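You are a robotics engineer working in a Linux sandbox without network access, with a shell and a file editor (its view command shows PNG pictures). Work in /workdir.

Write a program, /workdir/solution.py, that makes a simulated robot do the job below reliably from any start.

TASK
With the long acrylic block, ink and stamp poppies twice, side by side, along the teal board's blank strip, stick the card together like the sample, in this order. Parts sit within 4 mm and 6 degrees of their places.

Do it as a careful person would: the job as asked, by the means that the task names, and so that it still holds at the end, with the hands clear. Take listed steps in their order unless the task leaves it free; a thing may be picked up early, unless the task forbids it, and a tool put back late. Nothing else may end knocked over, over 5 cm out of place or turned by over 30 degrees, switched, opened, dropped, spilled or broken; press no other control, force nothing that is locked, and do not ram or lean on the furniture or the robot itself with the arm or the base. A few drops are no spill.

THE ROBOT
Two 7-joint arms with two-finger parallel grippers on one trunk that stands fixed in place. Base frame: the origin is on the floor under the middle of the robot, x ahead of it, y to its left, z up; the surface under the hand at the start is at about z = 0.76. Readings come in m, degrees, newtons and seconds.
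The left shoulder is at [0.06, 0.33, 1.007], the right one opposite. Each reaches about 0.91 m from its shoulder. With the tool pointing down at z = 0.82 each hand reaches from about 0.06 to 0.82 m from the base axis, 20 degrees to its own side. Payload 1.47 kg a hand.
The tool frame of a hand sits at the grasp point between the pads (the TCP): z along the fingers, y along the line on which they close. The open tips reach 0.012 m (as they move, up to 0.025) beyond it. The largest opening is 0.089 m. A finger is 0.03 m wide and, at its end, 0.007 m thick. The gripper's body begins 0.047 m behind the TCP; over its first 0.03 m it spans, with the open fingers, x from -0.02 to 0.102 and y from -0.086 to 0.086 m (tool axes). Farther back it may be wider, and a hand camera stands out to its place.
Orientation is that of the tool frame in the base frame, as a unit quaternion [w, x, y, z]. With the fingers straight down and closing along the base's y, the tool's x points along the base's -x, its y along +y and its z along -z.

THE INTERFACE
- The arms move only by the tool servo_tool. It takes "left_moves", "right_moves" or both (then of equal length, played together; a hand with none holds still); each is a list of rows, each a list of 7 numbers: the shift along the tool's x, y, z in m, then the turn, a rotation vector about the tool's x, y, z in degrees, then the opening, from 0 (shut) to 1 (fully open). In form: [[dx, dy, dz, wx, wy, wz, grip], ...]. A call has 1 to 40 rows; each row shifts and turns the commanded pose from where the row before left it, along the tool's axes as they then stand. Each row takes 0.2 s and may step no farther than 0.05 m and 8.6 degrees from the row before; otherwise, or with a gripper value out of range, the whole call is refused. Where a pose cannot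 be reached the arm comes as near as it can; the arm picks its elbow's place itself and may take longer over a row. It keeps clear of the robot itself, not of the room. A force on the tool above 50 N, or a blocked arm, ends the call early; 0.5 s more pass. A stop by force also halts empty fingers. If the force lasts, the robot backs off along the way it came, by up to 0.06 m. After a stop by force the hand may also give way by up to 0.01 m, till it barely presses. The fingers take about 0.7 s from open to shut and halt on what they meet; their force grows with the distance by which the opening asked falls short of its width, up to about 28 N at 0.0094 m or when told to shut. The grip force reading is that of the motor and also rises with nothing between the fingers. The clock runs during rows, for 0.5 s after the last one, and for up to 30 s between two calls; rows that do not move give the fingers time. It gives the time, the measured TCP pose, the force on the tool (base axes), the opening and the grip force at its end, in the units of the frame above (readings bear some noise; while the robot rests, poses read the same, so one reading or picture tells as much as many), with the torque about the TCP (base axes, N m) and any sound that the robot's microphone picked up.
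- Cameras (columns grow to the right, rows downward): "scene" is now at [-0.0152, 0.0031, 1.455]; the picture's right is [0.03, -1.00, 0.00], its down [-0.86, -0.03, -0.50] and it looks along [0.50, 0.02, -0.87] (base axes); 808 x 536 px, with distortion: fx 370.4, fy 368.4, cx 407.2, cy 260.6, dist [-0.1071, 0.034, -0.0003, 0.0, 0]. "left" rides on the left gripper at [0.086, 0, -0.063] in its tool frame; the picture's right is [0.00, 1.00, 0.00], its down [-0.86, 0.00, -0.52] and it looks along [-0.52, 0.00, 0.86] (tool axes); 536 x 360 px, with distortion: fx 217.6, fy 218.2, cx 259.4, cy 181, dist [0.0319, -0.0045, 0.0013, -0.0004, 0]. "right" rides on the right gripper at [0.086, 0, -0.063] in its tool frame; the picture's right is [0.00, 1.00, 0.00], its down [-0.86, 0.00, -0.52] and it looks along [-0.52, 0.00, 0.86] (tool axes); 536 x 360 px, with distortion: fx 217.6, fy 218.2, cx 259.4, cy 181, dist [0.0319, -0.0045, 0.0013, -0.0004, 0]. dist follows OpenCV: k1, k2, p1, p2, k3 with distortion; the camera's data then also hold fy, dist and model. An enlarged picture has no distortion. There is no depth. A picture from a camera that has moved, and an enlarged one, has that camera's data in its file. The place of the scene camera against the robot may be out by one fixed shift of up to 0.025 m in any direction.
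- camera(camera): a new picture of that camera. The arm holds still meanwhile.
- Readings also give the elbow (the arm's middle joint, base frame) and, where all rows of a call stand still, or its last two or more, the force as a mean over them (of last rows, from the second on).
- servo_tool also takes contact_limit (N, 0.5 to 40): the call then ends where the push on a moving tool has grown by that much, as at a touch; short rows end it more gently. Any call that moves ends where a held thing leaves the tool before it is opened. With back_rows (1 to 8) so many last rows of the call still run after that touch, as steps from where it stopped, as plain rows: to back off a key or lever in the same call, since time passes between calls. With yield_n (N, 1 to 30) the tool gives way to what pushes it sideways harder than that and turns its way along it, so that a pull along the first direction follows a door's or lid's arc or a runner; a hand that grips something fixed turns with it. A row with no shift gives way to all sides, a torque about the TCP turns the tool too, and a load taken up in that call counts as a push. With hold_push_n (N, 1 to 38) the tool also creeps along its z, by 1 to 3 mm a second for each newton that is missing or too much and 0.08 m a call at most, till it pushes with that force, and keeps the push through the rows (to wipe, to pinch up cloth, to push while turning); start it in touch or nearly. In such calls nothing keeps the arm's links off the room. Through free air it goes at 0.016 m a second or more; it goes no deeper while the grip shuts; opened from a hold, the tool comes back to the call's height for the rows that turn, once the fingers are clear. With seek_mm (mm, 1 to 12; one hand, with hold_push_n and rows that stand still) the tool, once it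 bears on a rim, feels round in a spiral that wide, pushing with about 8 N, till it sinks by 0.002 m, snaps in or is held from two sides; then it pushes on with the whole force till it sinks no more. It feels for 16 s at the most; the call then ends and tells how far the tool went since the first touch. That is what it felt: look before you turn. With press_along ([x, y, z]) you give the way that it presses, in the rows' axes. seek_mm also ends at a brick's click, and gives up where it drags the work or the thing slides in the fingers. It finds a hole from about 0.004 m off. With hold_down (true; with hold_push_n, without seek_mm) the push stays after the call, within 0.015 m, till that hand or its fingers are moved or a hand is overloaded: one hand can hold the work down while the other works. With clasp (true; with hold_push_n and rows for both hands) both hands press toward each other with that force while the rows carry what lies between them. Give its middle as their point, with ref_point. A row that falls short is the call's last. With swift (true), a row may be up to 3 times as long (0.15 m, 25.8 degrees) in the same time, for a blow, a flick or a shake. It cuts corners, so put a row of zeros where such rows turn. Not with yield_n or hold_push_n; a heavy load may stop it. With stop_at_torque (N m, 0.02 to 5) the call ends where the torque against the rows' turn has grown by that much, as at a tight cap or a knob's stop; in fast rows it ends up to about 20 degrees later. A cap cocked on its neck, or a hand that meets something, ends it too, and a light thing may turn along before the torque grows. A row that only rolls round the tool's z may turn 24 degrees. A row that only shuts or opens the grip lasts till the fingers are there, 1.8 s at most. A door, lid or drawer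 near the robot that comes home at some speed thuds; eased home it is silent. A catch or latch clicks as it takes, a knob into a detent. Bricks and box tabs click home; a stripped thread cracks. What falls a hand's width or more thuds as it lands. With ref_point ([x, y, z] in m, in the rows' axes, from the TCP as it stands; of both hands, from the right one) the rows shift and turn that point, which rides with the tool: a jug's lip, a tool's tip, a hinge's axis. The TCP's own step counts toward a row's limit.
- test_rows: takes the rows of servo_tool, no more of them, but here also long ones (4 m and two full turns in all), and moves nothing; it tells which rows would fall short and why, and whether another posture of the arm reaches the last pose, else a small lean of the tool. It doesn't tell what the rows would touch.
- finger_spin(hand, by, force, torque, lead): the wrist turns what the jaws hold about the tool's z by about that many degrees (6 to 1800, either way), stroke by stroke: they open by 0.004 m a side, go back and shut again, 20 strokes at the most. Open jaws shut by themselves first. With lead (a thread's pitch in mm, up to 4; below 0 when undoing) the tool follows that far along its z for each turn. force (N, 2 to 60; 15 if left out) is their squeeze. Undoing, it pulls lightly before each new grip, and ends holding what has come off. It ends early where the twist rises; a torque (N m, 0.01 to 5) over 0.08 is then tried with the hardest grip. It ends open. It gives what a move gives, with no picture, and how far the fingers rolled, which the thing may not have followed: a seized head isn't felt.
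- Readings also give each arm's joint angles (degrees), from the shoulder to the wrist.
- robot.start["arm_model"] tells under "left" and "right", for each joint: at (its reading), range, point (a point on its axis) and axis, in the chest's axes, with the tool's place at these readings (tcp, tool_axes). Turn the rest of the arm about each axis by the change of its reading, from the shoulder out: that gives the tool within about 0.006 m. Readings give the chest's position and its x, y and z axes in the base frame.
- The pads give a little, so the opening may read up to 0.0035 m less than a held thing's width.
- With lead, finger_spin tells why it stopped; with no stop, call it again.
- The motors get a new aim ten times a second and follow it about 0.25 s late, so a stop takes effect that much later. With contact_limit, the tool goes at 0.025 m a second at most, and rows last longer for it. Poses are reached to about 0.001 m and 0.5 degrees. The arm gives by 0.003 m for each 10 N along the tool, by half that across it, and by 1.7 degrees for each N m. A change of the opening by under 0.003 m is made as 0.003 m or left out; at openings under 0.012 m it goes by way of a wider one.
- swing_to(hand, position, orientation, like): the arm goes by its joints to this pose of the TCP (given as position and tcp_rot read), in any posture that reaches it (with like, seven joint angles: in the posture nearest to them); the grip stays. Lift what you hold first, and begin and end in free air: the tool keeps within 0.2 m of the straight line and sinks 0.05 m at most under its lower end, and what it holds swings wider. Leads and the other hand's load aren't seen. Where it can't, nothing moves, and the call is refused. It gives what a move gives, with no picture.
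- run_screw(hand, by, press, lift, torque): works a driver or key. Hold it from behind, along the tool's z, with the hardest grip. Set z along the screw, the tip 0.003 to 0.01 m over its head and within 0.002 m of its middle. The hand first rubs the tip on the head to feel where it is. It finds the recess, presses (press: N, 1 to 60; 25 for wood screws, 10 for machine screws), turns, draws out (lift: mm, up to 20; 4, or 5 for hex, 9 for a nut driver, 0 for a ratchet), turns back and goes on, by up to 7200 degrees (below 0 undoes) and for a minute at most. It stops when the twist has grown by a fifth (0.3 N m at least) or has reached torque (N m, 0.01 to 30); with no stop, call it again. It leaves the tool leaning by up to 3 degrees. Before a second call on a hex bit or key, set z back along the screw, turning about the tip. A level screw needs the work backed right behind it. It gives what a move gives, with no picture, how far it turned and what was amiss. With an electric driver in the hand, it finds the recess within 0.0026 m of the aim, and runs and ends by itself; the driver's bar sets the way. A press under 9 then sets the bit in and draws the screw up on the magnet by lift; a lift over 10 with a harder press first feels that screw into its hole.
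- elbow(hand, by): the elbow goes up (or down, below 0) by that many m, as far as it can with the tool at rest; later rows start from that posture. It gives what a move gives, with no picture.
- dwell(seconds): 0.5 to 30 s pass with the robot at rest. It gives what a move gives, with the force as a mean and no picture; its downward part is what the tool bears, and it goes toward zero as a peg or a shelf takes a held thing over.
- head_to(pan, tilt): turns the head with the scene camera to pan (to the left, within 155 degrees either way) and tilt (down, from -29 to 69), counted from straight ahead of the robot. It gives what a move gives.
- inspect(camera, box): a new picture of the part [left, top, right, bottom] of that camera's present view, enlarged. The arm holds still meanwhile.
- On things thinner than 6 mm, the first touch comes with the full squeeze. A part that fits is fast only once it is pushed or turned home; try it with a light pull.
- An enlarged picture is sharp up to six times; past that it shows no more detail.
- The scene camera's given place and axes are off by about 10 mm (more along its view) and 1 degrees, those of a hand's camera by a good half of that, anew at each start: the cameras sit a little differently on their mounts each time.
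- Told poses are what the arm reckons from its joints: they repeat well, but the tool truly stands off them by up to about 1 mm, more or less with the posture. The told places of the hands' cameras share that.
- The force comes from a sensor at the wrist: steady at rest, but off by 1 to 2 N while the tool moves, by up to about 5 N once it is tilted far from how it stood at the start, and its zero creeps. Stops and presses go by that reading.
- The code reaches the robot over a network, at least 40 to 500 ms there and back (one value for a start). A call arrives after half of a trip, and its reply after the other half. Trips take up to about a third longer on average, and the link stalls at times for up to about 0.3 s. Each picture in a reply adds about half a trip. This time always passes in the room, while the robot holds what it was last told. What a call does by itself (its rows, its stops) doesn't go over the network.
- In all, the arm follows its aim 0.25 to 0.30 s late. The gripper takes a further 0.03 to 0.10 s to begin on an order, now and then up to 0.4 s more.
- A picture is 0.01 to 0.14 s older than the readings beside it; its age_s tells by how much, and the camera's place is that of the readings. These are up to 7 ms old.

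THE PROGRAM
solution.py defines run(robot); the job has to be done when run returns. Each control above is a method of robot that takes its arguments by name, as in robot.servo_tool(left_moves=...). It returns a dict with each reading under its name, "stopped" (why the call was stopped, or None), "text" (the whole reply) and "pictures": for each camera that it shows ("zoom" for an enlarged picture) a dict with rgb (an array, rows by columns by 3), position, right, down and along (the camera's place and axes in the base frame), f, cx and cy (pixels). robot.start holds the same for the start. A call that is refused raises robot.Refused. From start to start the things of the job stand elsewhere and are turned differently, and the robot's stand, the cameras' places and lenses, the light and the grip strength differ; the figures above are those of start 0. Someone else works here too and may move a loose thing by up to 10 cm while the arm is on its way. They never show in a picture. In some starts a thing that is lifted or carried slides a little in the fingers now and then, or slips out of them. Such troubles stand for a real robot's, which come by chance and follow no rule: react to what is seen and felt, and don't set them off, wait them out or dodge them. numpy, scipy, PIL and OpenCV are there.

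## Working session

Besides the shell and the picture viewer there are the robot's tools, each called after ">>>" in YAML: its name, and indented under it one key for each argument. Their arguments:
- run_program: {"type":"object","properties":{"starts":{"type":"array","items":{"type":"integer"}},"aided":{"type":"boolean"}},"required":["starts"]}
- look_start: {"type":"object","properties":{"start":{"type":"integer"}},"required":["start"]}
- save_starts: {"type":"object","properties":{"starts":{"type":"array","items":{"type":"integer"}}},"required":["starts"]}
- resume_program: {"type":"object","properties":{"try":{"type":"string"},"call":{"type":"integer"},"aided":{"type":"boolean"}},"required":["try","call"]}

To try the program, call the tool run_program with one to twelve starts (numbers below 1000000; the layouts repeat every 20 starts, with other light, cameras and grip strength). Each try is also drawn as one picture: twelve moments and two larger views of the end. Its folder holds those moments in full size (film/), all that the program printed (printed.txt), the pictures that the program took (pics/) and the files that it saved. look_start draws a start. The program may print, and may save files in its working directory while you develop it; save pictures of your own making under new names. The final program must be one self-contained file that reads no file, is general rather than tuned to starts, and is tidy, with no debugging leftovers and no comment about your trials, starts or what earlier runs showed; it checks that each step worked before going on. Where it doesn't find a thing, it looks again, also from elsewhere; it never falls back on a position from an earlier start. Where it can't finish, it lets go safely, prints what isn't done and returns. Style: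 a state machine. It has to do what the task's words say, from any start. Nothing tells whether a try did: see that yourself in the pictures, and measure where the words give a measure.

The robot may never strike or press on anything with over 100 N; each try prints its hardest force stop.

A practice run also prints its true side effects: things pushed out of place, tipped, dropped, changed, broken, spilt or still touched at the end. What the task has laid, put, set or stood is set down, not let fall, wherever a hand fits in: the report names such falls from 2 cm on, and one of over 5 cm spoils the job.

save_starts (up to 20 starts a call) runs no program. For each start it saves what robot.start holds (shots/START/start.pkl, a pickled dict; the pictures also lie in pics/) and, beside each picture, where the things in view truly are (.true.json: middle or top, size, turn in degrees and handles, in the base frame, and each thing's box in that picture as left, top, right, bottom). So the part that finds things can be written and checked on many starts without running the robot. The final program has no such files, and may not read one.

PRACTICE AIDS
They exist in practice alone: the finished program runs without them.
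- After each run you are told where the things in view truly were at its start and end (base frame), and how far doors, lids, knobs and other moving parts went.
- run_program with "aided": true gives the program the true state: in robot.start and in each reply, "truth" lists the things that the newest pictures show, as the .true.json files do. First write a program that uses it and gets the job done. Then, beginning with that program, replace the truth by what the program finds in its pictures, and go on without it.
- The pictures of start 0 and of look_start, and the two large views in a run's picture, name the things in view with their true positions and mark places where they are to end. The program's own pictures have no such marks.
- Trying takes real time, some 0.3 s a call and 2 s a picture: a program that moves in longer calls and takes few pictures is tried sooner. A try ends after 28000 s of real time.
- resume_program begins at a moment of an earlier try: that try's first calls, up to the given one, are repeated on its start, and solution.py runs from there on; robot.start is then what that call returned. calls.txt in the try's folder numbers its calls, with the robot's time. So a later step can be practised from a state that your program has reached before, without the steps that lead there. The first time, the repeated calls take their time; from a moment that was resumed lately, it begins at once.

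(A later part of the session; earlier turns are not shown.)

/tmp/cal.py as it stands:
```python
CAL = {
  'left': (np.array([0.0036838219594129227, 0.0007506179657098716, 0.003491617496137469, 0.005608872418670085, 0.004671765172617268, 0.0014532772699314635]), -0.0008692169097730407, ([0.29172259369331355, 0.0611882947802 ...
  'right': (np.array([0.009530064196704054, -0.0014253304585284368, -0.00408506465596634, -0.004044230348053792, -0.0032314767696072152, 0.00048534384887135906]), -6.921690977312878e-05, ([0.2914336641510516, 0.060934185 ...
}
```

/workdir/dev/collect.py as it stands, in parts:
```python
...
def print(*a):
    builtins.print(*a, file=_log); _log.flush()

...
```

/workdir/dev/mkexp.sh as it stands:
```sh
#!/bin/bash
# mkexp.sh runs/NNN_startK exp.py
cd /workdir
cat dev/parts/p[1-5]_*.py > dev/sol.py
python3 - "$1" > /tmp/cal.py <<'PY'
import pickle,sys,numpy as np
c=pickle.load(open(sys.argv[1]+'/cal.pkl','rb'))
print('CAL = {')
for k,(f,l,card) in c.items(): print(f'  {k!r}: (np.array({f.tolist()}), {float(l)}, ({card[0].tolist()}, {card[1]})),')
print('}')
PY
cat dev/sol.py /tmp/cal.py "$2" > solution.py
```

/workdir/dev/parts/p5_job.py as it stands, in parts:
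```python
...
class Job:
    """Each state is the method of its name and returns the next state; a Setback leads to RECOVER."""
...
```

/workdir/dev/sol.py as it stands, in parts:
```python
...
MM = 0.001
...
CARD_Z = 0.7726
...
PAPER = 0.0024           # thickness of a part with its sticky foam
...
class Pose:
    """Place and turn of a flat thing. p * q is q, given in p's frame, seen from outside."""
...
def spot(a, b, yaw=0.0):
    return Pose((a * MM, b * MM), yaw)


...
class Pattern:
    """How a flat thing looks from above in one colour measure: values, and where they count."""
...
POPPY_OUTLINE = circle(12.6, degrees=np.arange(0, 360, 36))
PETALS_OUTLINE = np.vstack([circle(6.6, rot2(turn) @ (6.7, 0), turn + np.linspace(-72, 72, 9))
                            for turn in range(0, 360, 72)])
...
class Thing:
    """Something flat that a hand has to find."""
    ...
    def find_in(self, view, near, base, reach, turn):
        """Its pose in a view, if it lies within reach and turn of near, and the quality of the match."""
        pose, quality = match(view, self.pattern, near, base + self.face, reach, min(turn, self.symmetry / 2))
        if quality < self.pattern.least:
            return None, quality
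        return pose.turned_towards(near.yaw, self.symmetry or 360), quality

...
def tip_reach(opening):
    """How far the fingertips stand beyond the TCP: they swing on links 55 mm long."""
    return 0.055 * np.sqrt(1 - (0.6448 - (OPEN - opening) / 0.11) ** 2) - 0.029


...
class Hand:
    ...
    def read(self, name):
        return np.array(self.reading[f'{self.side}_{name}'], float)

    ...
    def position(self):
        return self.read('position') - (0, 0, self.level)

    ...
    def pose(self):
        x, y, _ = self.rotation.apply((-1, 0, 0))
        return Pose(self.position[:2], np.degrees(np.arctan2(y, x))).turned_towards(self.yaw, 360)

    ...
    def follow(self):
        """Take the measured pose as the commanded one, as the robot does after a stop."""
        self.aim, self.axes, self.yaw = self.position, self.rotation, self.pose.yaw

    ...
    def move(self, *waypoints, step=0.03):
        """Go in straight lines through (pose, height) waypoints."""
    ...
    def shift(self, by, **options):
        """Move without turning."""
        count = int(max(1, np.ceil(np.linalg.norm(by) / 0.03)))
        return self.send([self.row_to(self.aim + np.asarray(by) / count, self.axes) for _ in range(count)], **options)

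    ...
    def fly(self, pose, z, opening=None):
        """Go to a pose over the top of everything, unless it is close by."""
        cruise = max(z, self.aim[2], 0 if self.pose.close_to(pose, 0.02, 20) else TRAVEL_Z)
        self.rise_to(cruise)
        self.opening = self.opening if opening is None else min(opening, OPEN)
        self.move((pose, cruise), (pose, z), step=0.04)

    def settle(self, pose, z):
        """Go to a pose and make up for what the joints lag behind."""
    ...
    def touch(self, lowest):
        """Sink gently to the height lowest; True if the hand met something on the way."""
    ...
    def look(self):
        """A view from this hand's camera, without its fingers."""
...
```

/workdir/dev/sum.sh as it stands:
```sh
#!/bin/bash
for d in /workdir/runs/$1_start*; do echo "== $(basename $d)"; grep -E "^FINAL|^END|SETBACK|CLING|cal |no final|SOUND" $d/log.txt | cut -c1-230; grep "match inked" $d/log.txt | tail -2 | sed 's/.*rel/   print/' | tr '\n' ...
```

>>> run_program:
  starts: [0,2,3,12]
  aided: true

```text
start 0: the program ran to its end; ended at 917 s after 708 calls; force stops 5, the hardest at 52 N; side effects: none; picture: runs/038_start0/film.png
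truly, at the start (base frame, m): long acrylic block middle [0.509, -0.301, 0.772], turned 161.0 degrees; blank strip middle [0.287, -0.112, 0.78], turned -90.0 degrees; red dotted border middle [0.365, -0.112, 0.78], turned -90.0 degrees; red dotted border middle [0.407, -0.112, 0.78], turned -90.0 degrees; green banner middle [0.403, 0.22, 0.78], turned -90.0 degrees; red paper poppy middle [0.343, 0.258, 0.78], turned -90.0 degrees; orange paper poppy middle [0.343, 0.186, 0.78], turned -90.0 degrees; black poppy centre middle [0.279, 0.258, 0.781], turned -90.0 degrees; black poppy centre middle [0.279, 0.186, 0.781], turned -90.0 degrees; black ink pad middle [0.371, -0.318, 0.769], turned 0.0 degrees; poppy field cling stamp middle [0.509, -0.301, 0.762], turned -19.0 degrees; sample card easel middle [0.404, 0.06, 0.831], turned -90.0 degrees; teal layout board middle [0.335, 0.06, 0.769], turned -90.0 degrees; cream card base middle [0.295, 0.06, 0.772], turned -90.0 degrees; dragonfly cling stamp middle [0.646, 0.248, 0.767], turned -79.0 degrees; grid paper middle [0.636, 0.098, 0.763], its own corners [[0.497, 0.314, 0.763], [0.496, -0.118, 0.763], [0.775, -0.119, 0.763], [0.776, 0.313, 0.763]], 100% lying open
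truly, at the end (base frame, m): long acrylic block middle [0.51, -0.301, 0.772], turned 161.0 degrees; blank strip middle [0.306, 0.06, 0.774], turned -91.0 degrees; red dotted border middle [0.27, 0.059, 0.774], turned -90.0 degrees; red dotted border middle [0.341, 0.059, 0.774], turned -90.0 degrees; green banner middle [0.253, 0.092, 0.774], turned -88.0 degrees; red paper poppy middle [0.253, 0.039, 0.775], turned -92.0 degrees; orange paper poppy middle [0.252, 0.008, 0.774], turned -93.0 degrees; black poppy centre middle [0.276, 0.258, 0.781], turned -90.0 degrees; black poppy centre middle [0.256, 0.005, 0.781], turned -93.0 degrees; stamp cleaner spray trigger middle [0.498, -0.62, 0.94], turned to -0.0 degrees (shut 0.0, open 20.0); stamp cleaner spray middle [0.525, -0.635, 0.872], turned -30.0 degrees; black ink pad middle [0.368, -0.318, 0.769], turned 0.0 degrees; stamp scrub pad middle [0.545, -0.5, 0.767], turned -93.0 degrees; plate of the stamping platform middle [0.576, 0.62, 0.775], turned to -0.2 degrees (shut 0.0, open 108.0); butterfly cling stamp middle [0.58, 0.62, 0.77], turned 90.0 degrees; poppy field cling stamp middle [0.51, -0.301, 0.762], turned -19.0 degrees
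truly, parts that move: stamp cleaner spray trigger turns from 0 (shut) to 20 (open) degrees: -0 at the start, -0 to -0 on the way, -0 at the end; plate of the stamping platform turns from 0 (shut) to 108 (open) degrees: -0.2 at the start, -0.2 to -0.2 on the way, -0.2 at the end; poppy stamp case lid turns from 0 (shut) to 184 (open) degrees: -0 at the start, -0 to -0 on the way, -0 at the end
pick: the fingers missed the orange poppy's centre
pick: the left arm fell short
recover: stopped in row 3 (left hand): the held thing left the tool; the commanded pose is now the measured one
find: the orange poppy's centre is not seen clearly
find: stopped in row 4 (left hand): the force on the tool passed its limit at 50 N (the readings are from after the stop); the commanded pose is now the measured one
find: stopped in row 4 (left hand): the force on the tool passed its limit at 50 N (the readings are from after the stop); the commanded pose is now the measured one
find: stopped in row 3 (left hand): the force on the tool passed its limit at 50 N (the readings are from after the stop); the commanded pose is now the measured one
pick: stopped in row 1 (left hand): the force on the tool passed its limit at 51 N (the readings are from after the stop); the commanded pose is now the measured one
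pick: stopped in row 1 (left hand): the force on the tool passed its limit at 52 N (the readings are from after the stop); the commanded pose is now the measured one
Not done: the orange poppy's centre is not stuck on; the red poppy's centre is not stuck on.

start 2: the program ran to its end; ended at 742 s after 645 calls; force stops 0; side effects: none; picture: runs/038_start2/film.png
truly, at the start (base frame, m): long acrylic block middle [0.487, -0.389, 0.772], turned -11.0 degrees; blank strip middle [0.287, -0.212, 0.78], turned -90.0 degrees; red dotted border middle [0.365, -0.212, 0.78], turned -90.0 degrees; red dotted border middle [0.407, -0.212, 0.78], turned -90.0 degrees; green banner middle [0.403, 0.12, 0.78], turned -90.0 degrees; red paper poppy middle [0.343, 0.158, 0.78], turned -90.0 degrees; orange paper poppy middle [0.343, 0.086, 0.78], turned -90.0 degrees; black poppy centre middle [0.279, 0.158, 0.781], turned -90.0 degrees; black poppy centre middle [0.279, 0.086, 0.781], turned -90.0 degrees; poppy field cling stamp middle [0.488, -0.389, 0.762], turned 169.0 degrees; black ink pad middle [0.324, -0.401, 0.769], turned -6.0 degrees; stamp cleaner spray trigger middle [0.498, -0.72, 0.94], turned to -0.0 degrees (shut 0.0, open 20.0); stamp scrub pad middle [0.545, -0.6, 0.767], turned -93.0 degrees; sample card easel middle [0.404, -0.04, 0.831], turned -90.0 degrees; black ink pad lid middle [0.699, -0.419, 0.766], turned -88.0 degrees; sponge middle [0.68, -0.53, 0.776]
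truly, at the end (base frame, m): long acrylic block middle [0.487, -0.389, 0.772], turned -11.0 degrees; blank strip middle [0.309, -0.039, 0.774], turned -89.0 degrees; red dotted border middle [0.273, -0.04, 0.774], turned -89.0 degrees; red dotted border middle [0.345, -0.041, 0.774], turned -90.0 degrees; green banner middle [0.258, -0.009, 0.774], turned -90.0 degrees; red paper poppy middle [0.254, -0.061, 0.774], turned -89.0 degrees; orange paper poppy middle [0.254, -0.092, 0.774], turned -90.0 degrees; black poppy centre middle [0.256, -0.062, 0.777], turned -91.0 degrees; black poppy centre middle [0.256, -0.092, 0.777], turned -89.0 degrees; stamp cleaner spray trigger middle [0.498, -0.72, 0.94], turned to -0.0 degrees (shut 0.0, open 20.0); black ink pad middle [0.321, -0.4, 0.769], turned -6.0 degrees; poppy field cling stamp middle [0.487, -0.389, 0.762], turned 169.0 degrees; plate of the stamping platform middle [0.576, 0.52, 0.775], turned to -0.2 degrees (shut 0.0, open 108.0); stamp cleaner spray middle [0.525, -0.735, 0.872], turned -30.0 degrees; stamp scrub pad middle [0.545, -0.6, 0.767], turned -93.0 degrees; butterfly cling stamp middle [0.58, 0.52, 0.77], turned 90.0 degrees
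truly, parts that move: stamp cleaner spray trigger turns from 0 (shut) to 20 (open) degrees: -0 at the start, -0 to -0 on the way, -0 at the end; plate of the stamping platform turns from 0 (shut) to 108 (open) degrees: -0.2 at the start, -0.2 to -0.2 on the way, -0.2 at the end; poppy stamp case lid turns from 0 (shut) to 184 (open) degrees: -0 at the start, -0 to -0 on the way, -0 at the end
The card is stamped and stuck together.

start 3: the program ran to its end; ended at 947 s after 724 calls; force stops 0; side effects: none; picture: runs/038_start3/film.png
truly, at the start (base frame, m): long acrylic block middle [0.694, -0.15, 0.772], turned -21.0 degrees; blank strip middle [0.437, -0.012, 0.78], turned -90.0 degrees; red dotted border middle [0.515, -0.012, 0.78], turned -90.0 degrees; red dotted border middle [0.557, -0.012, 0.78], turned -90.0 degrees; green banner middle [0.553, 0.32, 0.78], turned -90.0 degrees; red paper poppy middle [0.493, 0.358, 0.78], turned -90.0 degrees; orange paper poppy middle [0.493, 0.286, 0.78], turned -90.0 degrees; black poppy centre middle [0.429, 0.358, 0.781], turned -90.0 degrees; black poppy centre middle [0.429, 0.286, 0.781], turned -90.0 degrees; sample card easel middle [0.554, 0.16, 0.831], turned -90.0 degrees; cream card base middle [0.445, 0.16, 0.772], turned -90.0 degrees; black ink pad middle [0.511, -0.225, 0.769], turned -3.0 degrees; teal layout board middle [0.485, 0.16, 0.769], turned -90.0 degrees; dragonfly cling stamp middle [0.796, 0.348, 0.767], turned -79.0 degrees; poppy stamp case lid middle [0.849, 0.4, 0.777], turned to -0.0 degrees (shut 0.0, open 184.0); poppy stamp case middle [0.848, 0.403, 0.77], turned -79.0 degrees
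truly, at the end (base frame, m): long acrylic block middle [0.695, -0.15, 0.772], turned -21.0 degrees; blank strip middle [0.459, 0.162, 0.774], turned -89.0 degrees; red dotted border middle [0.422, 0.161, 0.774], turned -90.0 degrees; red dotted border middle [0.494, 0.161, 0.774], turned -90.0 degrees; green banner middle [0.405, 0.192, 0.774], turned -89.0 degrees; red paper poppy middle [0.405, 0.139, 0.774], turned -88.0 degrees; orange paper poppy middle [0.406, 0.108, 0.775], turned -91.0 degrees; black poppy centre middle [0.408, 0.139, 0.777], turned -97.0 degrees; black poppy centre middle [0.406, 0.108, 0.779], turned -91.0 degrees; stamp cleaner spray trigger middle [0.648, -0.52, 0.94], turned to -0.0 degrees (shut 0.0, open 20.0); stamp cleaner spray middle [0.675, -0.535, 0.872], turned -30.0 degrees; black ink pad middle [0.508, -0.226, 0.769], turned -2.0 degrees
truly, parts that move: poppy stamp case lid turns from 0 (shut) to 184 (open) degrees: -0 at the start, -0 to -0 on the way, -0 at the end; stamp cleaner spray trigger turns from 0 (shut) to 20 (open) degrees: -0 at the start, -0 to -0 on the way, -0 at the end
The card is stamped and stuck together.

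start 12: the program ran to its end; ended at 925 s after 616 calls; force stops 0; side effects: none; picture: runs/038_start12/film.png
truly, at the start (base frame, m): long acrylic block middle [0.533, -0.257, 0.772], turned 44.0 degrees; blank strip middle [0.287, -0.112, 0.78], turned -90.0 degrees; red dotted border middle [0.365, -0.112, 0.78], turned -90.0 degrees; red dotted border middle [0.407, -0.112, 0.78], turned -90.0 degrees; green banner middle [0.403, 0.22, 0.78], turned -90.0 degrees; red paper poppy middle [0.343, 0.258, 0.78], turned -90.0 degrees; orange paper poppy middle [0.343, 0.186, 0.78], turned -90.0 degrees; black poppy centre middle [0.279, 0.258, 0.781], turned -90.0 degrees; black poppy centre middle [0.279, 0.186, 0.781], turned -90.0 degrees; sample card easel middle [0.404, 0.06, 0.831], turned -90.0 degrees; teal layout board middle [0.335, 0.06, 0.769], turned -90.0 degrees; cream card base middle [0.295, 0.06, 0.772], turned -90.0 degrees; black ink pad middle [0.332, -0.272, 0.769], turned -8.0 degrees; dragonfly cling stamp middle [0.645, 0.255, 0.767], turned -79.0 degrees; grid paper middle [0.634, 0.104, 0.763], its own corners [[0.495, 0.321, 0.763], [0.494, -0.111, 0.763], [0.773, -0.112, 0.763], [0.774, 0.32, 0.763]], 100% lying open; poppy field cling stamp middle [0.533, -0.257, 0.762], turned -136.0 degrees
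truly, at the end (base frame, m): long acrylic block middle [0.533, -0.257, 0.772], turned 44.0 degrees; blank strip middle [0.308, 0.061, 0.774], turned -91.0 degrees; red dotted border middle [0.272, 0.06, 0.774], turned -90.0 degrees; red dotted border middle [0.344, 0.06, 0.774], turned -90.0 degrees; green banner middle [0.257, 0.091, 0.774], turned -90.0 degrees; red paper poppy middle [0.252, 0.038, 0.774], turned -89.0 degrees; orange paper poppy middle [0.255, 0.009, 0.775], turned -89.0 degrees; black poppy centre middle [0.257, 0.039, 0.777], turned -92.0 degrees; black poppy centre middle [0.256, 0.008, 0.779], turned -90.0 degrees; stamp cleaner spray trigger middle [0.498, -0.62, 0.94], turned to -0.0 degrees (shut 0.0, open 20.0); stamp cleaner spray middle [0.525, -0.635, 0.872], turned -30.0 degrees; stamp scrub pad middle [0.545, -0.5, 0.767], turned -93.0 degrees; black ink pad middle [0.33, -0.271, 0.769], turned -7.0 degrees; plate of the stamping platform middle [0.576, 0.62, 0.775], turned to -0.2 degrees (shut 0.0, open 108.0); butterfly cling stamp middle [0.58, 0.62, 0.77], turned 90.0 degrees; stamping platform middle [0.588, 0.62, 0.77], turned -90.0 degrees
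truly, parts that move: plate of the stamping platform turns from 0 (shut) to 108 (open) degrees: -0.2 at the start, -0.2 to -0.2 on the way, -0.2 at the end; stamp cleaner spray trigger turns from 0 (shut) to 20 (open) degrees: -0 at the start, -0 to -0 on the way, -0 at the end; poppy stamp case lid turns from 0 (shut) to 184 (open) degrees: -0 at the start, -0 to -0 on the way, -0 at the end
The card is stamped and stuck together.
```

```bash
cd /workdir; dev/sum.sh 038
```

```text
== 038_start0
   cal left (293.9,59.6,-0.5) level -1.0 fix [4.4, 0.6, 3.9, 5.5, 2.6, 0.8]
   cal right (293.8,59.8,0.1) level -0.4 fix [9.2, -1.8, -3.9, -4.7, -0.8, -2.8]
   SETBACK pick the fingers missed the orange poppy's centre
   SETBACK pick the left arm fell short
   SETBACK recover stopped in row 3 (left hand): the held thing left the tool; the commanded pose is now the measured one
   SETBACK find the orange poppy's centre is not seen clearly
   SETBACK find stopped in row 4 (left hand): the force on the tool passed its limit at 50 N (the readings are from after the stop); the commanded pose is now the measured one
   SETBACK find stopped in row 4 (left hand): the force on the tool passed its limit at 50 N (the readings are from after the stop); the commanded pose is now the measured one
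   SETBACK find stopped in row 3 (left hand): the force on the tool passed its limit at 50 N (the readings are from after the stop); the commanded pose is now the measured one
   SETBACK pick stopped in row 1 (left hand): the force on the tool passed its limit at 51 N (the readings are from after the stop); the commanded pose is now the measured one
   SETBACK pick stopped in row 1 (left hand): the force on the tool passed its limit at 52 N (the readings are from after the stop); the commanded pose is now the measured one
FINAL card [0.292, 0.059, 0.772] -90.0 | blastr 1,1,-1,z2 | redbor -1,0,0,z2 | redbor 2,0,0,z2 | greban 1,1,2,z2 | redpop 1,1,-2,z3 | orapop 0,1,-3,z2 | blacen 24,220,0,z9 | blacen 4,-2,-3,z9
END 708 160 916.2
   print (-0.6,-0.3,-0.6) q 0.81    print (0.3,-0.0,-1.0) q 0.82 
== 038_start12
   cal left (295.7,60.0,0.1) level -1.0 fix [0.9, 0.3, -2.7, 2.9, 5.1, 1.4]
   cal right (295.6,60.5,-0.1) level -0.9 fix [2.5, 4.8, -1.6, -5.0, 1.2, 0.4]
   CLING
FINAL card [0.294, 0.06, 0.772] -90.0 | blastr 1,1,-1,z2 | redbor -1,0,0,z2 | redbor 2,0,0,z2 | greban 3,-1,0,z2 | redpop -2,-1,1,z2 | orapop 1,1,1,z3 | blacen 3,0,-2,z5 | blacen 2,0,0,z7
END 616 115 924.0
   print (-0.3,0.0,-1.6) q 0.81    print (-0.9,0.9,-1.0) q 0.81 
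== 038_start2
   cal left (296.0,-40.5,0.3) level -1.2 fix [1.4, -0.7, -7.0, 5.8, -6.0, -4.0]
   cal right (296.4,-40.7,0.2) level -0.8 fix [-0.4, -3.5, -6.0, 0.1, 5.5, 1.0]
   CLING
   CLING
FINAL card [0.295, -0.04, 0.772] -90.0 | blastr 1,1,1,z2 | redbor -1,0,1,z2 | redbor 2,-1,0,z2 | greban 3,-1,0,z2 | redpop -1,0,1,z2 | orapop -1,0,0,z2 | blacen 1,-1,-1,z5 | blacen 1,0,1,z5
END 645 120 741.3
   print (0.3,0.3,-0.6) q 0.80    print (0.3,-0.9,-0.6) q 0.80 
== 038_start3
   cal left (445.1,158.8,0.4) level -0.9 fix [-4.1, 0.4, 8.6, -12.2, -9.0, -1.8]
   cal right (445.4,158.7,0.2) level -1.1 fix [2.9, -0.4, 9.1, 3.3, 0.9, 0.4]
   CLING
FINAL card [0.444, 0.16, 0.772] -90.0 | blastr 2,2,1,z2 | redbor -2,1,0,z2 | redbor 2,1,0,z2 | greban 1,0,1,z2 | redpop 1,0,2,z2 | orapop 2,-0,-1,z3 | blacen 4,0,-7,z5 | blacen 2,-0,-1,z7
END 724 124 946.4
   print (0.3,-0.6,-1.0) q 0.80    print (0.0,1.8,-1.0) q 0.77 
```

```bash
cd /workdir; awk "/^FIND orange poppy's/{f=1} f" runs/038_start0/log.txt | grep -v "see .* base 7[6-9].*xxxx" | cut -c1-170 | head -100
```

```text
FIND orange poppy's centre call 496 t 658.4 cpu 37
   pic 95 call 499
   see orange poppy's centre (275.5,185.8,0.5) q 0.86 near (275.2,186.7,0.5) base 778.8 card (-15.8,125.1,0.0)
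PICK orange poppy's centre call 499 t 662.9 cpu 37
   settle off [0.3, -0.0, 0.0] yaw 0.3 n 504 j7 -49.3
   touch False at [275.1, 185.8, 801.3] tip 775.4 low 801.3 F [0.0, 0.1, 0.2]
      true blank strip: (306, 60, 774, -91, 0)
      true red dotted border: (270, 59, 774, -89, 0)
      true green banner: (253, 92, 774, -88, 0)
      true red paper poppy: (253, 39, 775, -92, 6)
      true orange paper poppy: (255, 8, 775, -93, 6)
      true black poppy centre: (276, 258, 781, -90, 0)
      true black poppy centre: (276, 186, 781, -89, 0)
      true cream card base: (292, 60, 772, -90, 0)
      true teal layout board: (332, 60, 769, -90, 0)
   open 8.0 gap 12.0 gf 18.4 at [275.4, 185.7, 801.6] F [0.0, -0.1, -0.2]
   pic 96 call 507
   see orange poppy's centre (274.2,185.8,0.5) q 0.82 near (275.5,185.8,0.5) base 778.8 card (-17.0,125.1,-0.0)
   held (0.1,1.2,-90.3) hang 22.8 gap 12.0 gf 18.4
      true black poppy centre: (275, 186, 794, -89, 0)
LAY orange poppy's centre call 508 t 673.0 cpu 37
   aim (-39.2,-51.3,0.0)
      true black poppy centre: (309, 10, 794, -89, 0)
      true black poppy centre: (254, 10, 794, -89, 0)
   aim (-39.2,-51.3,0.0)
      true black poppy centre: (254, 9, 789, -89, 0)
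   pic 97 call 512
      true black poppy centre: (254, 10, 788, -89, 0)
   match pale (294.3,58.8,-1.1) rel (1.9,-2.1,-1.6) q 0.91
   aim (-39.2,-51.3,0.0)
      true black poppy centre: (276, 258, 781, -90, 0)
      true black poppy centre: (254, 8, 789, -90, 0)
   aim (-39.2,-51.3,0.0)
      true black poppy centre: (254, 9, 789, -90, 0)
      true black poppy centre: (255, 9, 788, -90, 0)
      true black poppy centre: (255, 8, 788, -91, 0)
      true black poppy centre: (255, 9, 789, -91, 0)
   settle off [0.0, 0.2, 0.7] yaw 0.1 n 517 j7 -32.0
      true red paper poppy: (253, 39, 775, -92, 5)
      true orange paper poppy: (255, 8, 775, -93, 4)
      true black poppy centre: (255, 8, 783, -91, 1)
   touch True at [255.2, 8.1, 803.2] tip 777.2 low 801.4 F [-0.2, 0.1, 1.4]
      true orange paper poppy: (257, 8, 776, -93, 0)
      true black poppy centre: (276, 258, 781, -90, 0)
      true black poppy centre: (256, 8, 780, -94, 0)
   open 15.0 gap 15.2 gf 0.1 at [255.1, 8.1, 803.4] F [-0.5, -0.4, 0.5]
      true orange paper poppy: (257, 9, 775, -93, 7)
      true black poppy centre: (255, 9, 779, -94, 7)
FIND orange poppy's centre call 520 t 687.1 cpu 37
   pic 98 call 522
   see orange poppy's centre (254.3,9.1,-1.0) q 0.85 near (254.0,8.3,-1.0) base 775.0 card (-39.0,-50.4,0.1)
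   match pale (293.0,58.8,-0.5) rel (-1.2,-0.0,0.6) q 0.80
PICK orange poppy's centre call 522 t 688.4 cpu 38
   settle off [0.5, -0.1, 0.4] yaw -0.2 n 527 j7 -32.5
      true red dotted border: (270, 59, 774, -90, 0)
      true red dotted border: (341, 59, 774, -90, 0)
      true orange paper poppy: (256, 9, 776, -93, 0)
      true black poppy centre: (263, 6, 783, -98, 112)
   touch True at [254.6, 9.6, 803.0] tip 777.1 low 797.5 F [0.2, 0.0, 1.3]
      true orange paper poppy: (256, 9, 776, -93, 1)
      true orange paper poppy: (252, 8, 774, -93, 0)
      true black poppy centre: (256, 5, 781, -92, 92)
      true cream card base: (292, 59, 772, -90, 0)
   open 8.0 gap 6.8 gf 0.0 at [254.6, 9.6, 802.9] F [-0.2, 0.1, -0.3]
   SETBACK pick the fingers missed the orange poppy's centre
RECOVER orange poppy's centre call 530 t 698.0 cpu 38
      true black poppy centre: (256, 5, 781, -93, 94)
   pic 99 call 534
   see orange poppy's centre None q 0.53 near (254.3,9.1,-1.0) base 760.0
   see orange poppy's centre None q 0.48 near (254.3,9.1,-1.0) base 772.6
   see orange poppy's centre None q 0.46 near (254.3,9.1,-1.0) base 778.8
   pic 100 call 536
   see orange poppy's centre None q 0.56 near (254.3,9.1,-1.0) base 760.0
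   see orange poppy's centre None q 0.47 near (254.3,9.1,-1.0) base 772.6
   see orange poppy's centre None q 0.55 near (254.3,9.1,-1.0) base 778.8
   pic 101 call 538
   see orange poppy's centre None q 0.47 near (254.3,9.1,-1.0) base 760.0
   see orange poppy's centre None q 0.45 near (254.3,9.1,-1.0) base 772.6
   see orange poppy's centre None q 0.44 near (254.3,9.1,-1.0) base 778.8
   pic 102 call 541
   pic 103 call 542
   see orange poppy's centre (439.7,-28.1,-1.0) q 0.63 near (254.3,9.1,-1.0) base 775.0 card (147.4,-85.6,-0.5)
      true sample card easel: (422, 62, 832, -83, 2)
   pic 104 call 544
      true sample card easel: (421, 61, 831, -82, 0)
   pic 105 call 547
   see orange poppy's centre None q 0.58 near (439.7,-28.1,-1.0) base 760.0
   see orange poppy's centre (441.5,-10.1,-1.0) q 0.61 near (439.7,-28.1,-1.0) base 760.0 card (149.1,-67.7,-0.5)
   see orange poppy's centre None q 0.57 near (439.7,-28.1,-1.0) base 771.0
   see orange poppy's centre (441.0,-17.4,-1.0) q 0.62 near (439.7,-28.1,-1.0) base 771.0 card (148.7,-74.9,-0.5)
   see orange poppy's centre None q 0.57 near (439.7,-28.1,-1.0) base 772.6
   see orange poppy's centre (441.0,-18.2,-1.0) q 0.62 near (439.7,-28.1,-1.0) base 772.6 card (148.7,-75.8,-0.5)
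   see orange poppy's centre None q 0.56 near (439.7,-28.1,-1.0) base 775.0
   see orange poppy's centre (440.7,-20.0,-1.0) q 0.62 near (439.7,-28.1,-1.0) base 775.0 card (148.4,-77.5,-0.5)
   see orange poppy's centre None q 0.56 near (439.7,-28.1,-1.0) base 778.8
   see orange poppy's centre None q 0.59 near (439.7,-28.1,-1.0) base 778.8
   see orange poppy's centre None q 0.56 near (439.7,-28.1,-1.0) base 781.2
   see orange poppy's centre (440.7,-23.9,-1.0) q 0.62 near (439.7,-28.1,-1.0) base 781.2 card (148.4,-81.4,-0.5)
FIND orange poppy's centre call 547 t 719.3 cpu 39
      true sample card easel: (421, 63, 831, -82, 0)
```

```bash
cd /workdir; awk "/^FIND orange poppy call/{f=1} f" runs/038_start3/log.txt | grep -vE "pic [0-9]|lift |settle|true (teal|sample)" | cut -c1-150 | awk '/^FIND red poppy call/{s=1} /^FIND orange poppy.s/{s=0} !s' | head -90
```

```text
FIND orange poppy call 395 t 524.4 cpu 33
   see orange poppy (492.8,285.1,-0.0) q 0.93 near (493.7,286.4,0.4) base 778.8 card (47.1,124.7,-0.4)
PICK orange poppy call 400 t 536.2 cpu 33
   touch False at [493.1, 285.0, 798.5] tip 773.2 low 798.7 F [-0.1, 0.0, 0.3]
   open 20.0 gap 23.6 gf 18.2 at [492.8, 285.1, 798.6] F [-0.1, 0.0, 0.7]
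   see orange poppy (492.8,285.4,1.0) q 0.90 near (492.8,285.1,-0.0) base 778.8 card (47.1,125.0,0.6)
   held (0.2,0.1,-71.2) hang 19.8 gap 23.6 gf 18.2
      true orange paper poppy: (493, 286, 795, -90, 0)
LAY orange poppy call 408 t 545.9 cpu 33
   aim (-41.5,-52.0,0.0)
      true orange paper poppy: (465, 109, 796, -90, 0)
      true orange paper poppy: (406, 109, 795, -90, 0)
   aim (-41.5,-52.0,0.0)
      true orange paper poppy: (406, 109, 788, -90, 0)
   match pale (449.6,160.1,0.0) rel (3.0,-0.0,-0.4) q 0.76
   aim (-41.5,-52.0,0.0)
      true orange paper poppy: (409, 109, 788, -91, 0)
   aim (-41.5,-52.0,0.0)
      true orange paper poppy: (409, 108, 788, -91, 0)
      true orange paper poppy: (408, 109, 787, -91, 0)
      true orange paper poppy: (408, 108, 787, -91, 0)
      true orange paper poppy: (408, 109, 783, -91, 0)
   touch False at [407.5, 107.5, 801.3] tip 775.3 low 801.4 F [0.0, -0.1, 0.0]
      true orange paper poppy: (408, 108, 775, -91, 6)
   open 27.0 gap 26.8 gf 0.1 at [407.7, 107.2, 801.4] F [-0.3, 0.2, 0.6]
FIND orange poppy call 420 t 559.7 cpu 33
   see orange poppy (407.2,107.2,-0.7) q 0.85 near (407.5,107.8,-0.0) base 772.6 card (-42.3,-52.9,-0.7)
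   match pale (445.8,160.0,0.6) rel (-3.7,-0.1,0.6) q 0.89
PRESS orange poppy call 423 t 566.0 cpu 33
   open 0.0 gap 0.0 gf 23.2 at [408.2, 107.6, 830.0] F [-0.1, 0.1, 0.7]
   touch True at [407.3, 107.3, 801.4] tip 776.1 low 797.3 F [-0.5, 0.3, 0.9]
      true orange paper poppy: (409, 108, 775, -91, 6)
   press 7 [0.2,0.0,-0.7][-2.1,1.3,10.1] [-0.6,-0.1,0.1][-0.2,-0.2,0.7]
FIND orange poppy call 441 t 587.6 cpu 34
   see orange poppy (406.9,106.9,-0.0) q 0.85 near (407.2,107.2,-0.7) base 772.6 card (-39.5,-52.7,-0.6)
   match pale (445.3,159.5,0.6) rel (-0.5,-0.5,0.0) q 0.88
NEXT orange poppy call 444 t 594.3 cpu 34
FIND orange poppy's centre call 540 t 730.1 cpu 38
   see orange poppy's centre (428.4,285.1,2.0) q 0.82 near (425.7,287.1,2.0) base 778.8 card (-13.3,123.9,0.0)
PICK orange poppy's centre call 543 t 734.6 cpu 38
   touch False at [428.3, 285.2, 801.3] tip 775.4 low 801.3 F [0.1, -0.5, 0.1]
      true black poppy centre: (428, 358, 781, -90, 0)
      true black poppy centre: (428, 286, 781, -89, 0)
   open 8.0 gap 12.0 gf 16.8 at [428.4, 285.2, 801.5] F [0.2, 0.6, 0.6]
   see orange poppy's centre (428.8,285.1,2.0) q 0.84 near (428.4,285.1,2.0) base 778.8 card (-13.0,123.9,0.0)
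   held (-0.1,-0.4,-89.8) hang 22.7 gap 12.0 gf 16.8
      true black poppy centre: (428, 286, 794, -89, 1)
LAY orange poppy's centre call 552 t 745.4 cpu 38
   aim (-39.5,-52.1,0.0)
      true black poppy centre: (466, 111, 793, -89, 1)
      true black poppy centre: (407, 109, 793, -89, 1)
   aim (-39.5,-52.1,0.0)
      true black poppy centre: (408, 109, 788, -89, 0)
   match pale (448.6,159.3,0.4) rel (2.4,-2.6,-1.6) q 0.74
   aim (-39.5,-52.1,0.0)
      true black poppy centre: (409, 108, 788, -90, 0)
   aim (-39.5,-52.1,0.0)
      true black poppy centre: (428, 358, 781, -90, 0)
      true red paper poppy: (406, 139, 775, -89, 5)
      true orange paper poppy: (407, 108, 776, -91, 0)
      true black poppy centre: (409, 107, 783, -90, 0)
   touch True at [409.6, 106.7, 802.9] tip 776.9 low 801.4 F [-0.1, 0.2, 1.4]
      true orange paper poppy: (409, 108, 776, -91, 0)
      true black poppy centre: (408, 107, 779, -91, 0)
   open 15.0 gap 14.4 gf 0.1 at [409.6, 106.6, 803.1] F [0.3, 0.4, 1.2]
      true black poppy centre: (408, 107, 779, -91, 6)
FIND orange poppy's centre call 561 t 757.1 cpu 38
   see orange poppy's centre (408.3,106.9,0.5) q 0.88 near (410.0,106.6,0.5) base 775.0 card (-40.6,-52.1,0.1)
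   match pale (445.6,159.2,1.0) rel (-3.0,-0.0,0.6) q 0.74
PRESS orange poppy's centre call 563 t 758.4 cpu 38
   open 0.0 gap 0.0 gf 23.3 at [409.3, 106.2, 833.2] F [0.4, 0.6, 0.6]
      true black poppy centre: (408, 107, 778, -91, 6)
   touch True at [409.5, 106.8, 806.3] tip 781.0 low 802.3 F [-0.3, 0.0, 0.9]
      true red paper poppy: (406, 139, 775, -90, 5)
      true orange paper poppy: (408, 108, 775, -91, 7)
      true black poppy centre: (408, 107, 778, -91, 7)
      true orange paper poppy: (408, 107, 774, -90, 7)
      true red dotted border: (423, 161, 774, -90, 1)
      true orange paper poppy: (409, 107, 774, -90, 7)
      true red dotted border: (423, 161, 774, -90, 0)
      true orange paper poppy: (408, 107, 775, -90, 7)
   press 6 [-0.5,-0.2,-0.8][-2.2,0.9,9.9] [-0.6,-0.2,0.0][0.2,0.0,1.4]
      true orange paper poppy: (408, 108, 775, -91, 6)
FIND orange poppy's centre call 579 t 775.4 cpu 39
   see orange poppy's centre (407.9,106.5,0.5) q 0.88 near (408.3,106.9,0.5) base 775.0 card (-38.5,-52.0,-0.5)
   match pale (445.1,159.2,0.6) rel (-0.5,0.0,-0.4) q 0.77
NEXT orange poppy's centre call 582 t 778.5 cpu 39
FIND red poppy's centre call 582 t 778.5 cpu 39
   see red poppy's centre (427.9,356.8,0.6) q 0.82 near (427.1,357.0,0.6) base 778.8 card (-15.1,197.8,0.0)
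PICK red poppy's centre call 585 t 783.8 cpu 39
```

```bash
cd /workdir; cat > dev/exp7.py <<'EOF'

def tr(r, w):
    return [(*(round(v*1000) for v in t['centre']), round(t.get('yaw')), t.get('tilt')) for t in r.get('truth', []) if w in t['name']]
def run(robot):
    job = Job(robot); h = job.left
    h.fix, h.level, card = CAL['left']; h.card = Pose(*card)
    h.yaw = 80; h.follow()
    out = open('exp.txt', 'w')
    def log(*a): print(*a, file=out, flush=True)
    t = Thing('p', h, Pattern(orange, PETALS_OUTLINE, 3*MM), POPPY_OUTLINE, 72, h.card * spot(-40, -52), CARD_Z)
    st = lambda: f'tip {(h.position[2]-tip_reach(0)-t.base)*1000:.1f} F {np.round(h.read("force")-h.tare,1).tolist()}'
    def see():
        h.fly(Pose(t.pose.xy, 90), 0.83, 0)
        p, q = t.find_in(h.look(), t.pose, t.base, 0.03, 36); t.pose = p
    see(); log(tr(h.reading, 'orange paper'), tr(h.reading, 'cream'))
    for (a, b, yaw), extra in (((-4, 0, 0), 0), ((0, 6, 0), 0), ((0, 6, 0), 0.3), ((0, 0, 15), 0), ((0, 10, -15), 0), ((0, 10, 0), -0.2), ((-2, 2, 0), 0), ((2, 2, 0), 0.5), ((0, 20, 0), 0), ((0, -20, 0), 0.3), ((0, 3, 0), 0), ((0,-3,0), 0)):
        p0 = t.pose; z = t.base + PAPER + tip_reach(0)
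        h.settle(Pose(p0.xy, 90), z + 5 * MM); h.touch(z - 3 * MM); s = st()
        if extra: h.shift((0, 0, -extra * MM)); s += ' > ' + st()
        q0 = h.pose
        h.move((Pose(h.aim[:2] + (a * MM, b * MM), h.yaw + yaw), h.aim[2]), step=0.002); s += ' | ' + st(); d = h.pose.xy - q0.xy
        h.shift((0, 0, 0.007)); t.pose = Pose(p0.xy + (a * MM, b * MM), p0.yaw + yaw); see()
        log((a, b, yaw), extra, s, 'hand', np.round(d*1000, 1), 'moved', np.round((t.pose.xy - p0.xy) * 1000, 1), round(t.pose.yaw - p0.yaw), tr(h.reading, 'orange paper'), tr(h.reading, 'cream'))
EOF
dev/mkexp.sh runs/038_start3 dev/exp7.py
```

```text
(no output)
```

>>> resume_program:
  try: "038_start3"
  call: 423
  aided: true

```text
start 3: the program crashed; ended at 700 s after 118 calls; force stops 0; side effects: pc orange is still touched; picture: runs/039_start3/film.png
truly, at the start (base frame, m): long acrylic block middle [0.694, -0.15, 0.772], turned -21.0 degrees; blank strip middle [0.437, -0.012, 0.78], turned -90.0 degrees; red dotted border middle [0.515, -0.012, 0.78], turned -90.0 degrees; red dotted border middle [0.557, -0.012, 0.78], turned -90.0 degrees; green banner middle [0.553, 0.32, 0.78], turned -90.0 degrees; red paper poppy middle [0.493, 0.358, 0.78], turned -90.0 degrees; orange paper poppy middle [0.493, 0.286, 0.78], turned -90.0 degrees; black poppy centre middle [0.429, 0.358, 0.781], turned -90.0 degrees; black poppy centre middle [0.429, 0.286, 0.781], turned -90.0 degrees; sample card easel middle [0.554, 0.16, 0.831], turned -90.0 degrees; cream card base middle [0.445, 0.16, 0.772], turned -90.0 degrees; black ink pad middle [0.511, -0.225, 0.769], turned -3.0 degrees; teal layout board middle [0.485, 0.16, 0.769], turned -90.0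 degrees; dragonfly cling stamp middle [0.796, 0.348, 0.767], turned -79.0 degrees; poppy stamp case lid middle [0.849, 0.4, 0.777], turned to -0.0 degrees (shut 0.0, open 184.0); poppy stamp case middle [0.848, 0.403, 0.77], turned -79.0 degrees
truly, at the end (base frame, m): long acrylic block middle [0.695, -0.15, 0.772], turned -21.0 degrees; blank strip middle [0.459, 0.162, 0.774], turned -89.0 degrees; red dotted border middle [0.423, 0.161, 0.774], turned -90.0 degrees; red dotted border middle [0.495, 0.16, 0.774], turned -90.0 degrees; green banner middle [0.553, 0.32, 0.78], turned -90.0 degrees; red paper poppy middle [0.493, 0.358, 0.78], turned -90.0 degrees; orange paper poppy middle [0.409, 0.125, 0.803], turned -90.0 degrees; black poppy centre middle [0.429, 0.358, 0.781], turned -90.0 degrees; black poppy centre middle [0.429, 0.286, 0.781], turned -90.0 degrees; cream card base middle [0.445, 0.16, 0.772], turned -90.0 degrees; teal layout board middle [0.485, 0.16, 0.769], turned -90.0 degrees; sample card easel middle [0.554, 0.16, 0.831], turned -90.0 degrees; stamp cleaner spray trigger middle [0.648, -0.52, 0.94], turned to -0.0 degrees (shut 0.0, open 20.0); black ink pad middle [0.508, -0.226, 0.769], turned -2.0 degrees; grid paper middle [0.786, 0.198, 0.763], its own corners [[0.647, 0.414, 0.763], [0.646, -0.018, 0.763], [0.925, -0.019, 0.763], [0.926, 0.413, 0.763]], 100% lying open; poppy field cling stamp middle [0.695, -0.151, 0.762], turned 159.0 degrees
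truly, parts that move: poppy stamp case lid turns from 0 (shut) to 184 (open) degrees: -0 at the start, -0 to -0 on the way, -0 at the end; stamp cleaner spray trigger turns from 0 (shut) to 20 (open) degrees: -0 at the start, -0 to -0 on the way, -0 at the end
Traceback (most recent call last):
  File "solution.py", line 1264, in run
    log((a, b, yaw), extra, s, 'hand', np.round(d*1000, 1), 'moved', np.round((t.pose.xy - p0.xy) * 1000, 1), round(t.pose.yaw - p0.yaw), tr(h.reading, 'orange paper'), tr(h.reading, 'cream'))
                                                                               ^^^^^^^^^
AttributeError: 'NoneType' object has no attribute 'xy'
```

```bash
cd /workdir; cat runs/039_start3/exp.txt | cut -c1-250
```

```text
[(408, 108, 775, -91, 6)] [(445, 160, 772, -90, 0)]
(-4, 0, 0) 0 tip 3.7 F [-0.3, 0.1, 0.3] | tip 3.6 F [0.2, -0.1, -0.1] hand [-3.9 -0.6] moved [ 0.2 -0.1] 0 [(408, 108, 775, -91, 6)] [(445, 160, 772, -90, 0)]
(0, 6, 0) 0 tip 3.6 F [-0.1, 0.1, 0.6] | tip 3.9 F [0.0, 0.0, 0.1] hand [-0.2  6.1] moved [0.3 4.8] 0 [(408, 113, 775, -90, 6)] [(445, 160, 772, -90, 0)]
(0, 6, 0) 0.3 tip 3.9 F [-0.2, 0.0, 0.7] > tip 3.9 F [0.1, -0.2, 0.7] | tip 3.7 F [0.0, -0.5, 0.6] hand [0.  6.6] moved [-0.3  6.6] 1 [(408, 120, 775, -90, 6)] [(445, 160, 772, -90, 0)]
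(0, 0, 15) 0 tip 4.0 F [-0.1, 0.1, 0.6] | tip 4.1 F [0.2, 0.2, 0.2] hand [-0.8  0.5] moved [-0.4 -0.7] 10 [(408, 119, 775, -80, 6)] [(445, 160, 772, -90, 0)]
(0, 10, -15) 0 tip 3.7 F [-0.5, 0.0, 1.6] | tip 4.1 F [-0.1, -0.1, 0.0] hand [-1.  10.2] moved [-0.7  7.3] -12 [(407, 127, 775, -90, 6)] [(445, 160, 772, -90, 0)]
(0, 10, 0) -0.2 tip 3.6 F [-0.4, 0.5, 1.2] > tip 3.6 F [0.0, 0.1, 0.2] | tip 3.7 F [0.1, 0.0, 0.0] hand [-0.3 10.5] moved [-0.5  7.3] 0 [(406, 134, 775, -90, 6)] [(445, 160, 772, -90, 0)]
(-2, 2, 0) 0 tip 3.5 F [-0.6, 0.2, 1.0] | tip 3.7 F [-0.1, 0.1, 0.0] hand [-3.1  1.6] moved [-0.2  0.2] 1 [(406, 134, 775, -90, 6)] [(445, 160, 772, -90, 0)]
(2, 2, 0) 0.5 tip 3.5 F [-0.2, 0.2, 1.2] > tip 3.6 F [-0.2, 0.2, 1.3] | tip 3.3 F [-1.2, -1.0, 2.7] hand [1.4 2. ] moved [1.1 2.2] -1 [(407, 136, 775, -90, 6)] [(445, 160, 772, -90, 0)]
(0, 20, 0) 0 tip 3.6 F [-0.1, 0.0, 0.3] | tip 4.0 F [0.1, 0.0, -0.1] hand [-0.8 20.2] moved [2.8 7.6] 0 [(410, 144, 775, -90, 7)] [(445, 160, 772, -90, 0)]
(0, -20, 0) 0.3 tip 3.9 F [-0.4, 0.2, 1.7] > tip 4.0 F [-0.3, 0.3, 1.4] | tip 3.9 F [-0.1, 0.3, 1.1] hand [  0.1 -19.7] moved [ -0.6 -17.9] 2 [(410, 125, 775, -91, 7)] [(445, 160, 772, -90, 0)]
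(0, 3, 0) 0 tip 3.9 F [-0.5, 0.3, 1.2] | tip 3.9 F [-0.1, 0.2, 0.0] hand [-0.2  3.3] moved [-0.3  1.7] 0 [(409, 128, 775, -91, 7)] [(445, 160, 772, -90, 0)]
```

```bash
cd /workdir; ls; ls dev dev/parts; wc -l dev/parts/*.py; cat dev/build.sh
```

```text
dev
pics
runs
shots
solution.py
start0
dev:
base.py
brief.sh
build.sh
cal10.py
cal_test.py
cam.py
collect.py
core0.py
ed.py
exp1.py
exp2.py
exp3.py
exp4.py
exp5.py
exp6.py
exp7.py
geo1.py
geo2.py
keep_dev.py
log.txt
mkexp.sh
mont.py
ortho.py
parts
parts_v29
pics.py
sol.py
stats.py
sum.sh
t2.py
t3.py
t4.py
t5.py
t6.py
t_vis.py
vis.py
wrap.py

dev/parts:
p1_geometry.py
p2_vision.py
p3_things.py
p4_hand.py
p5_job.py
  114 dev/parts/p1_geometry.py
  231 dev/parts/p2_vision.py
  127 dev/parts/p3_things.py
  181 dev/parts/p4_hand.py
  584 dev/parts/p5_job.py
 1237 total
#!/bin/bash
cd /workdir/dev
cat parts/p[1-5]_*.py > sol.py
if [ "$1" = final ]; then cp sol.py ../solution.py; else cat sol.py wrap.py > ../solution.py; fi
python3 -c "import sol" && wc -l sol.py
```

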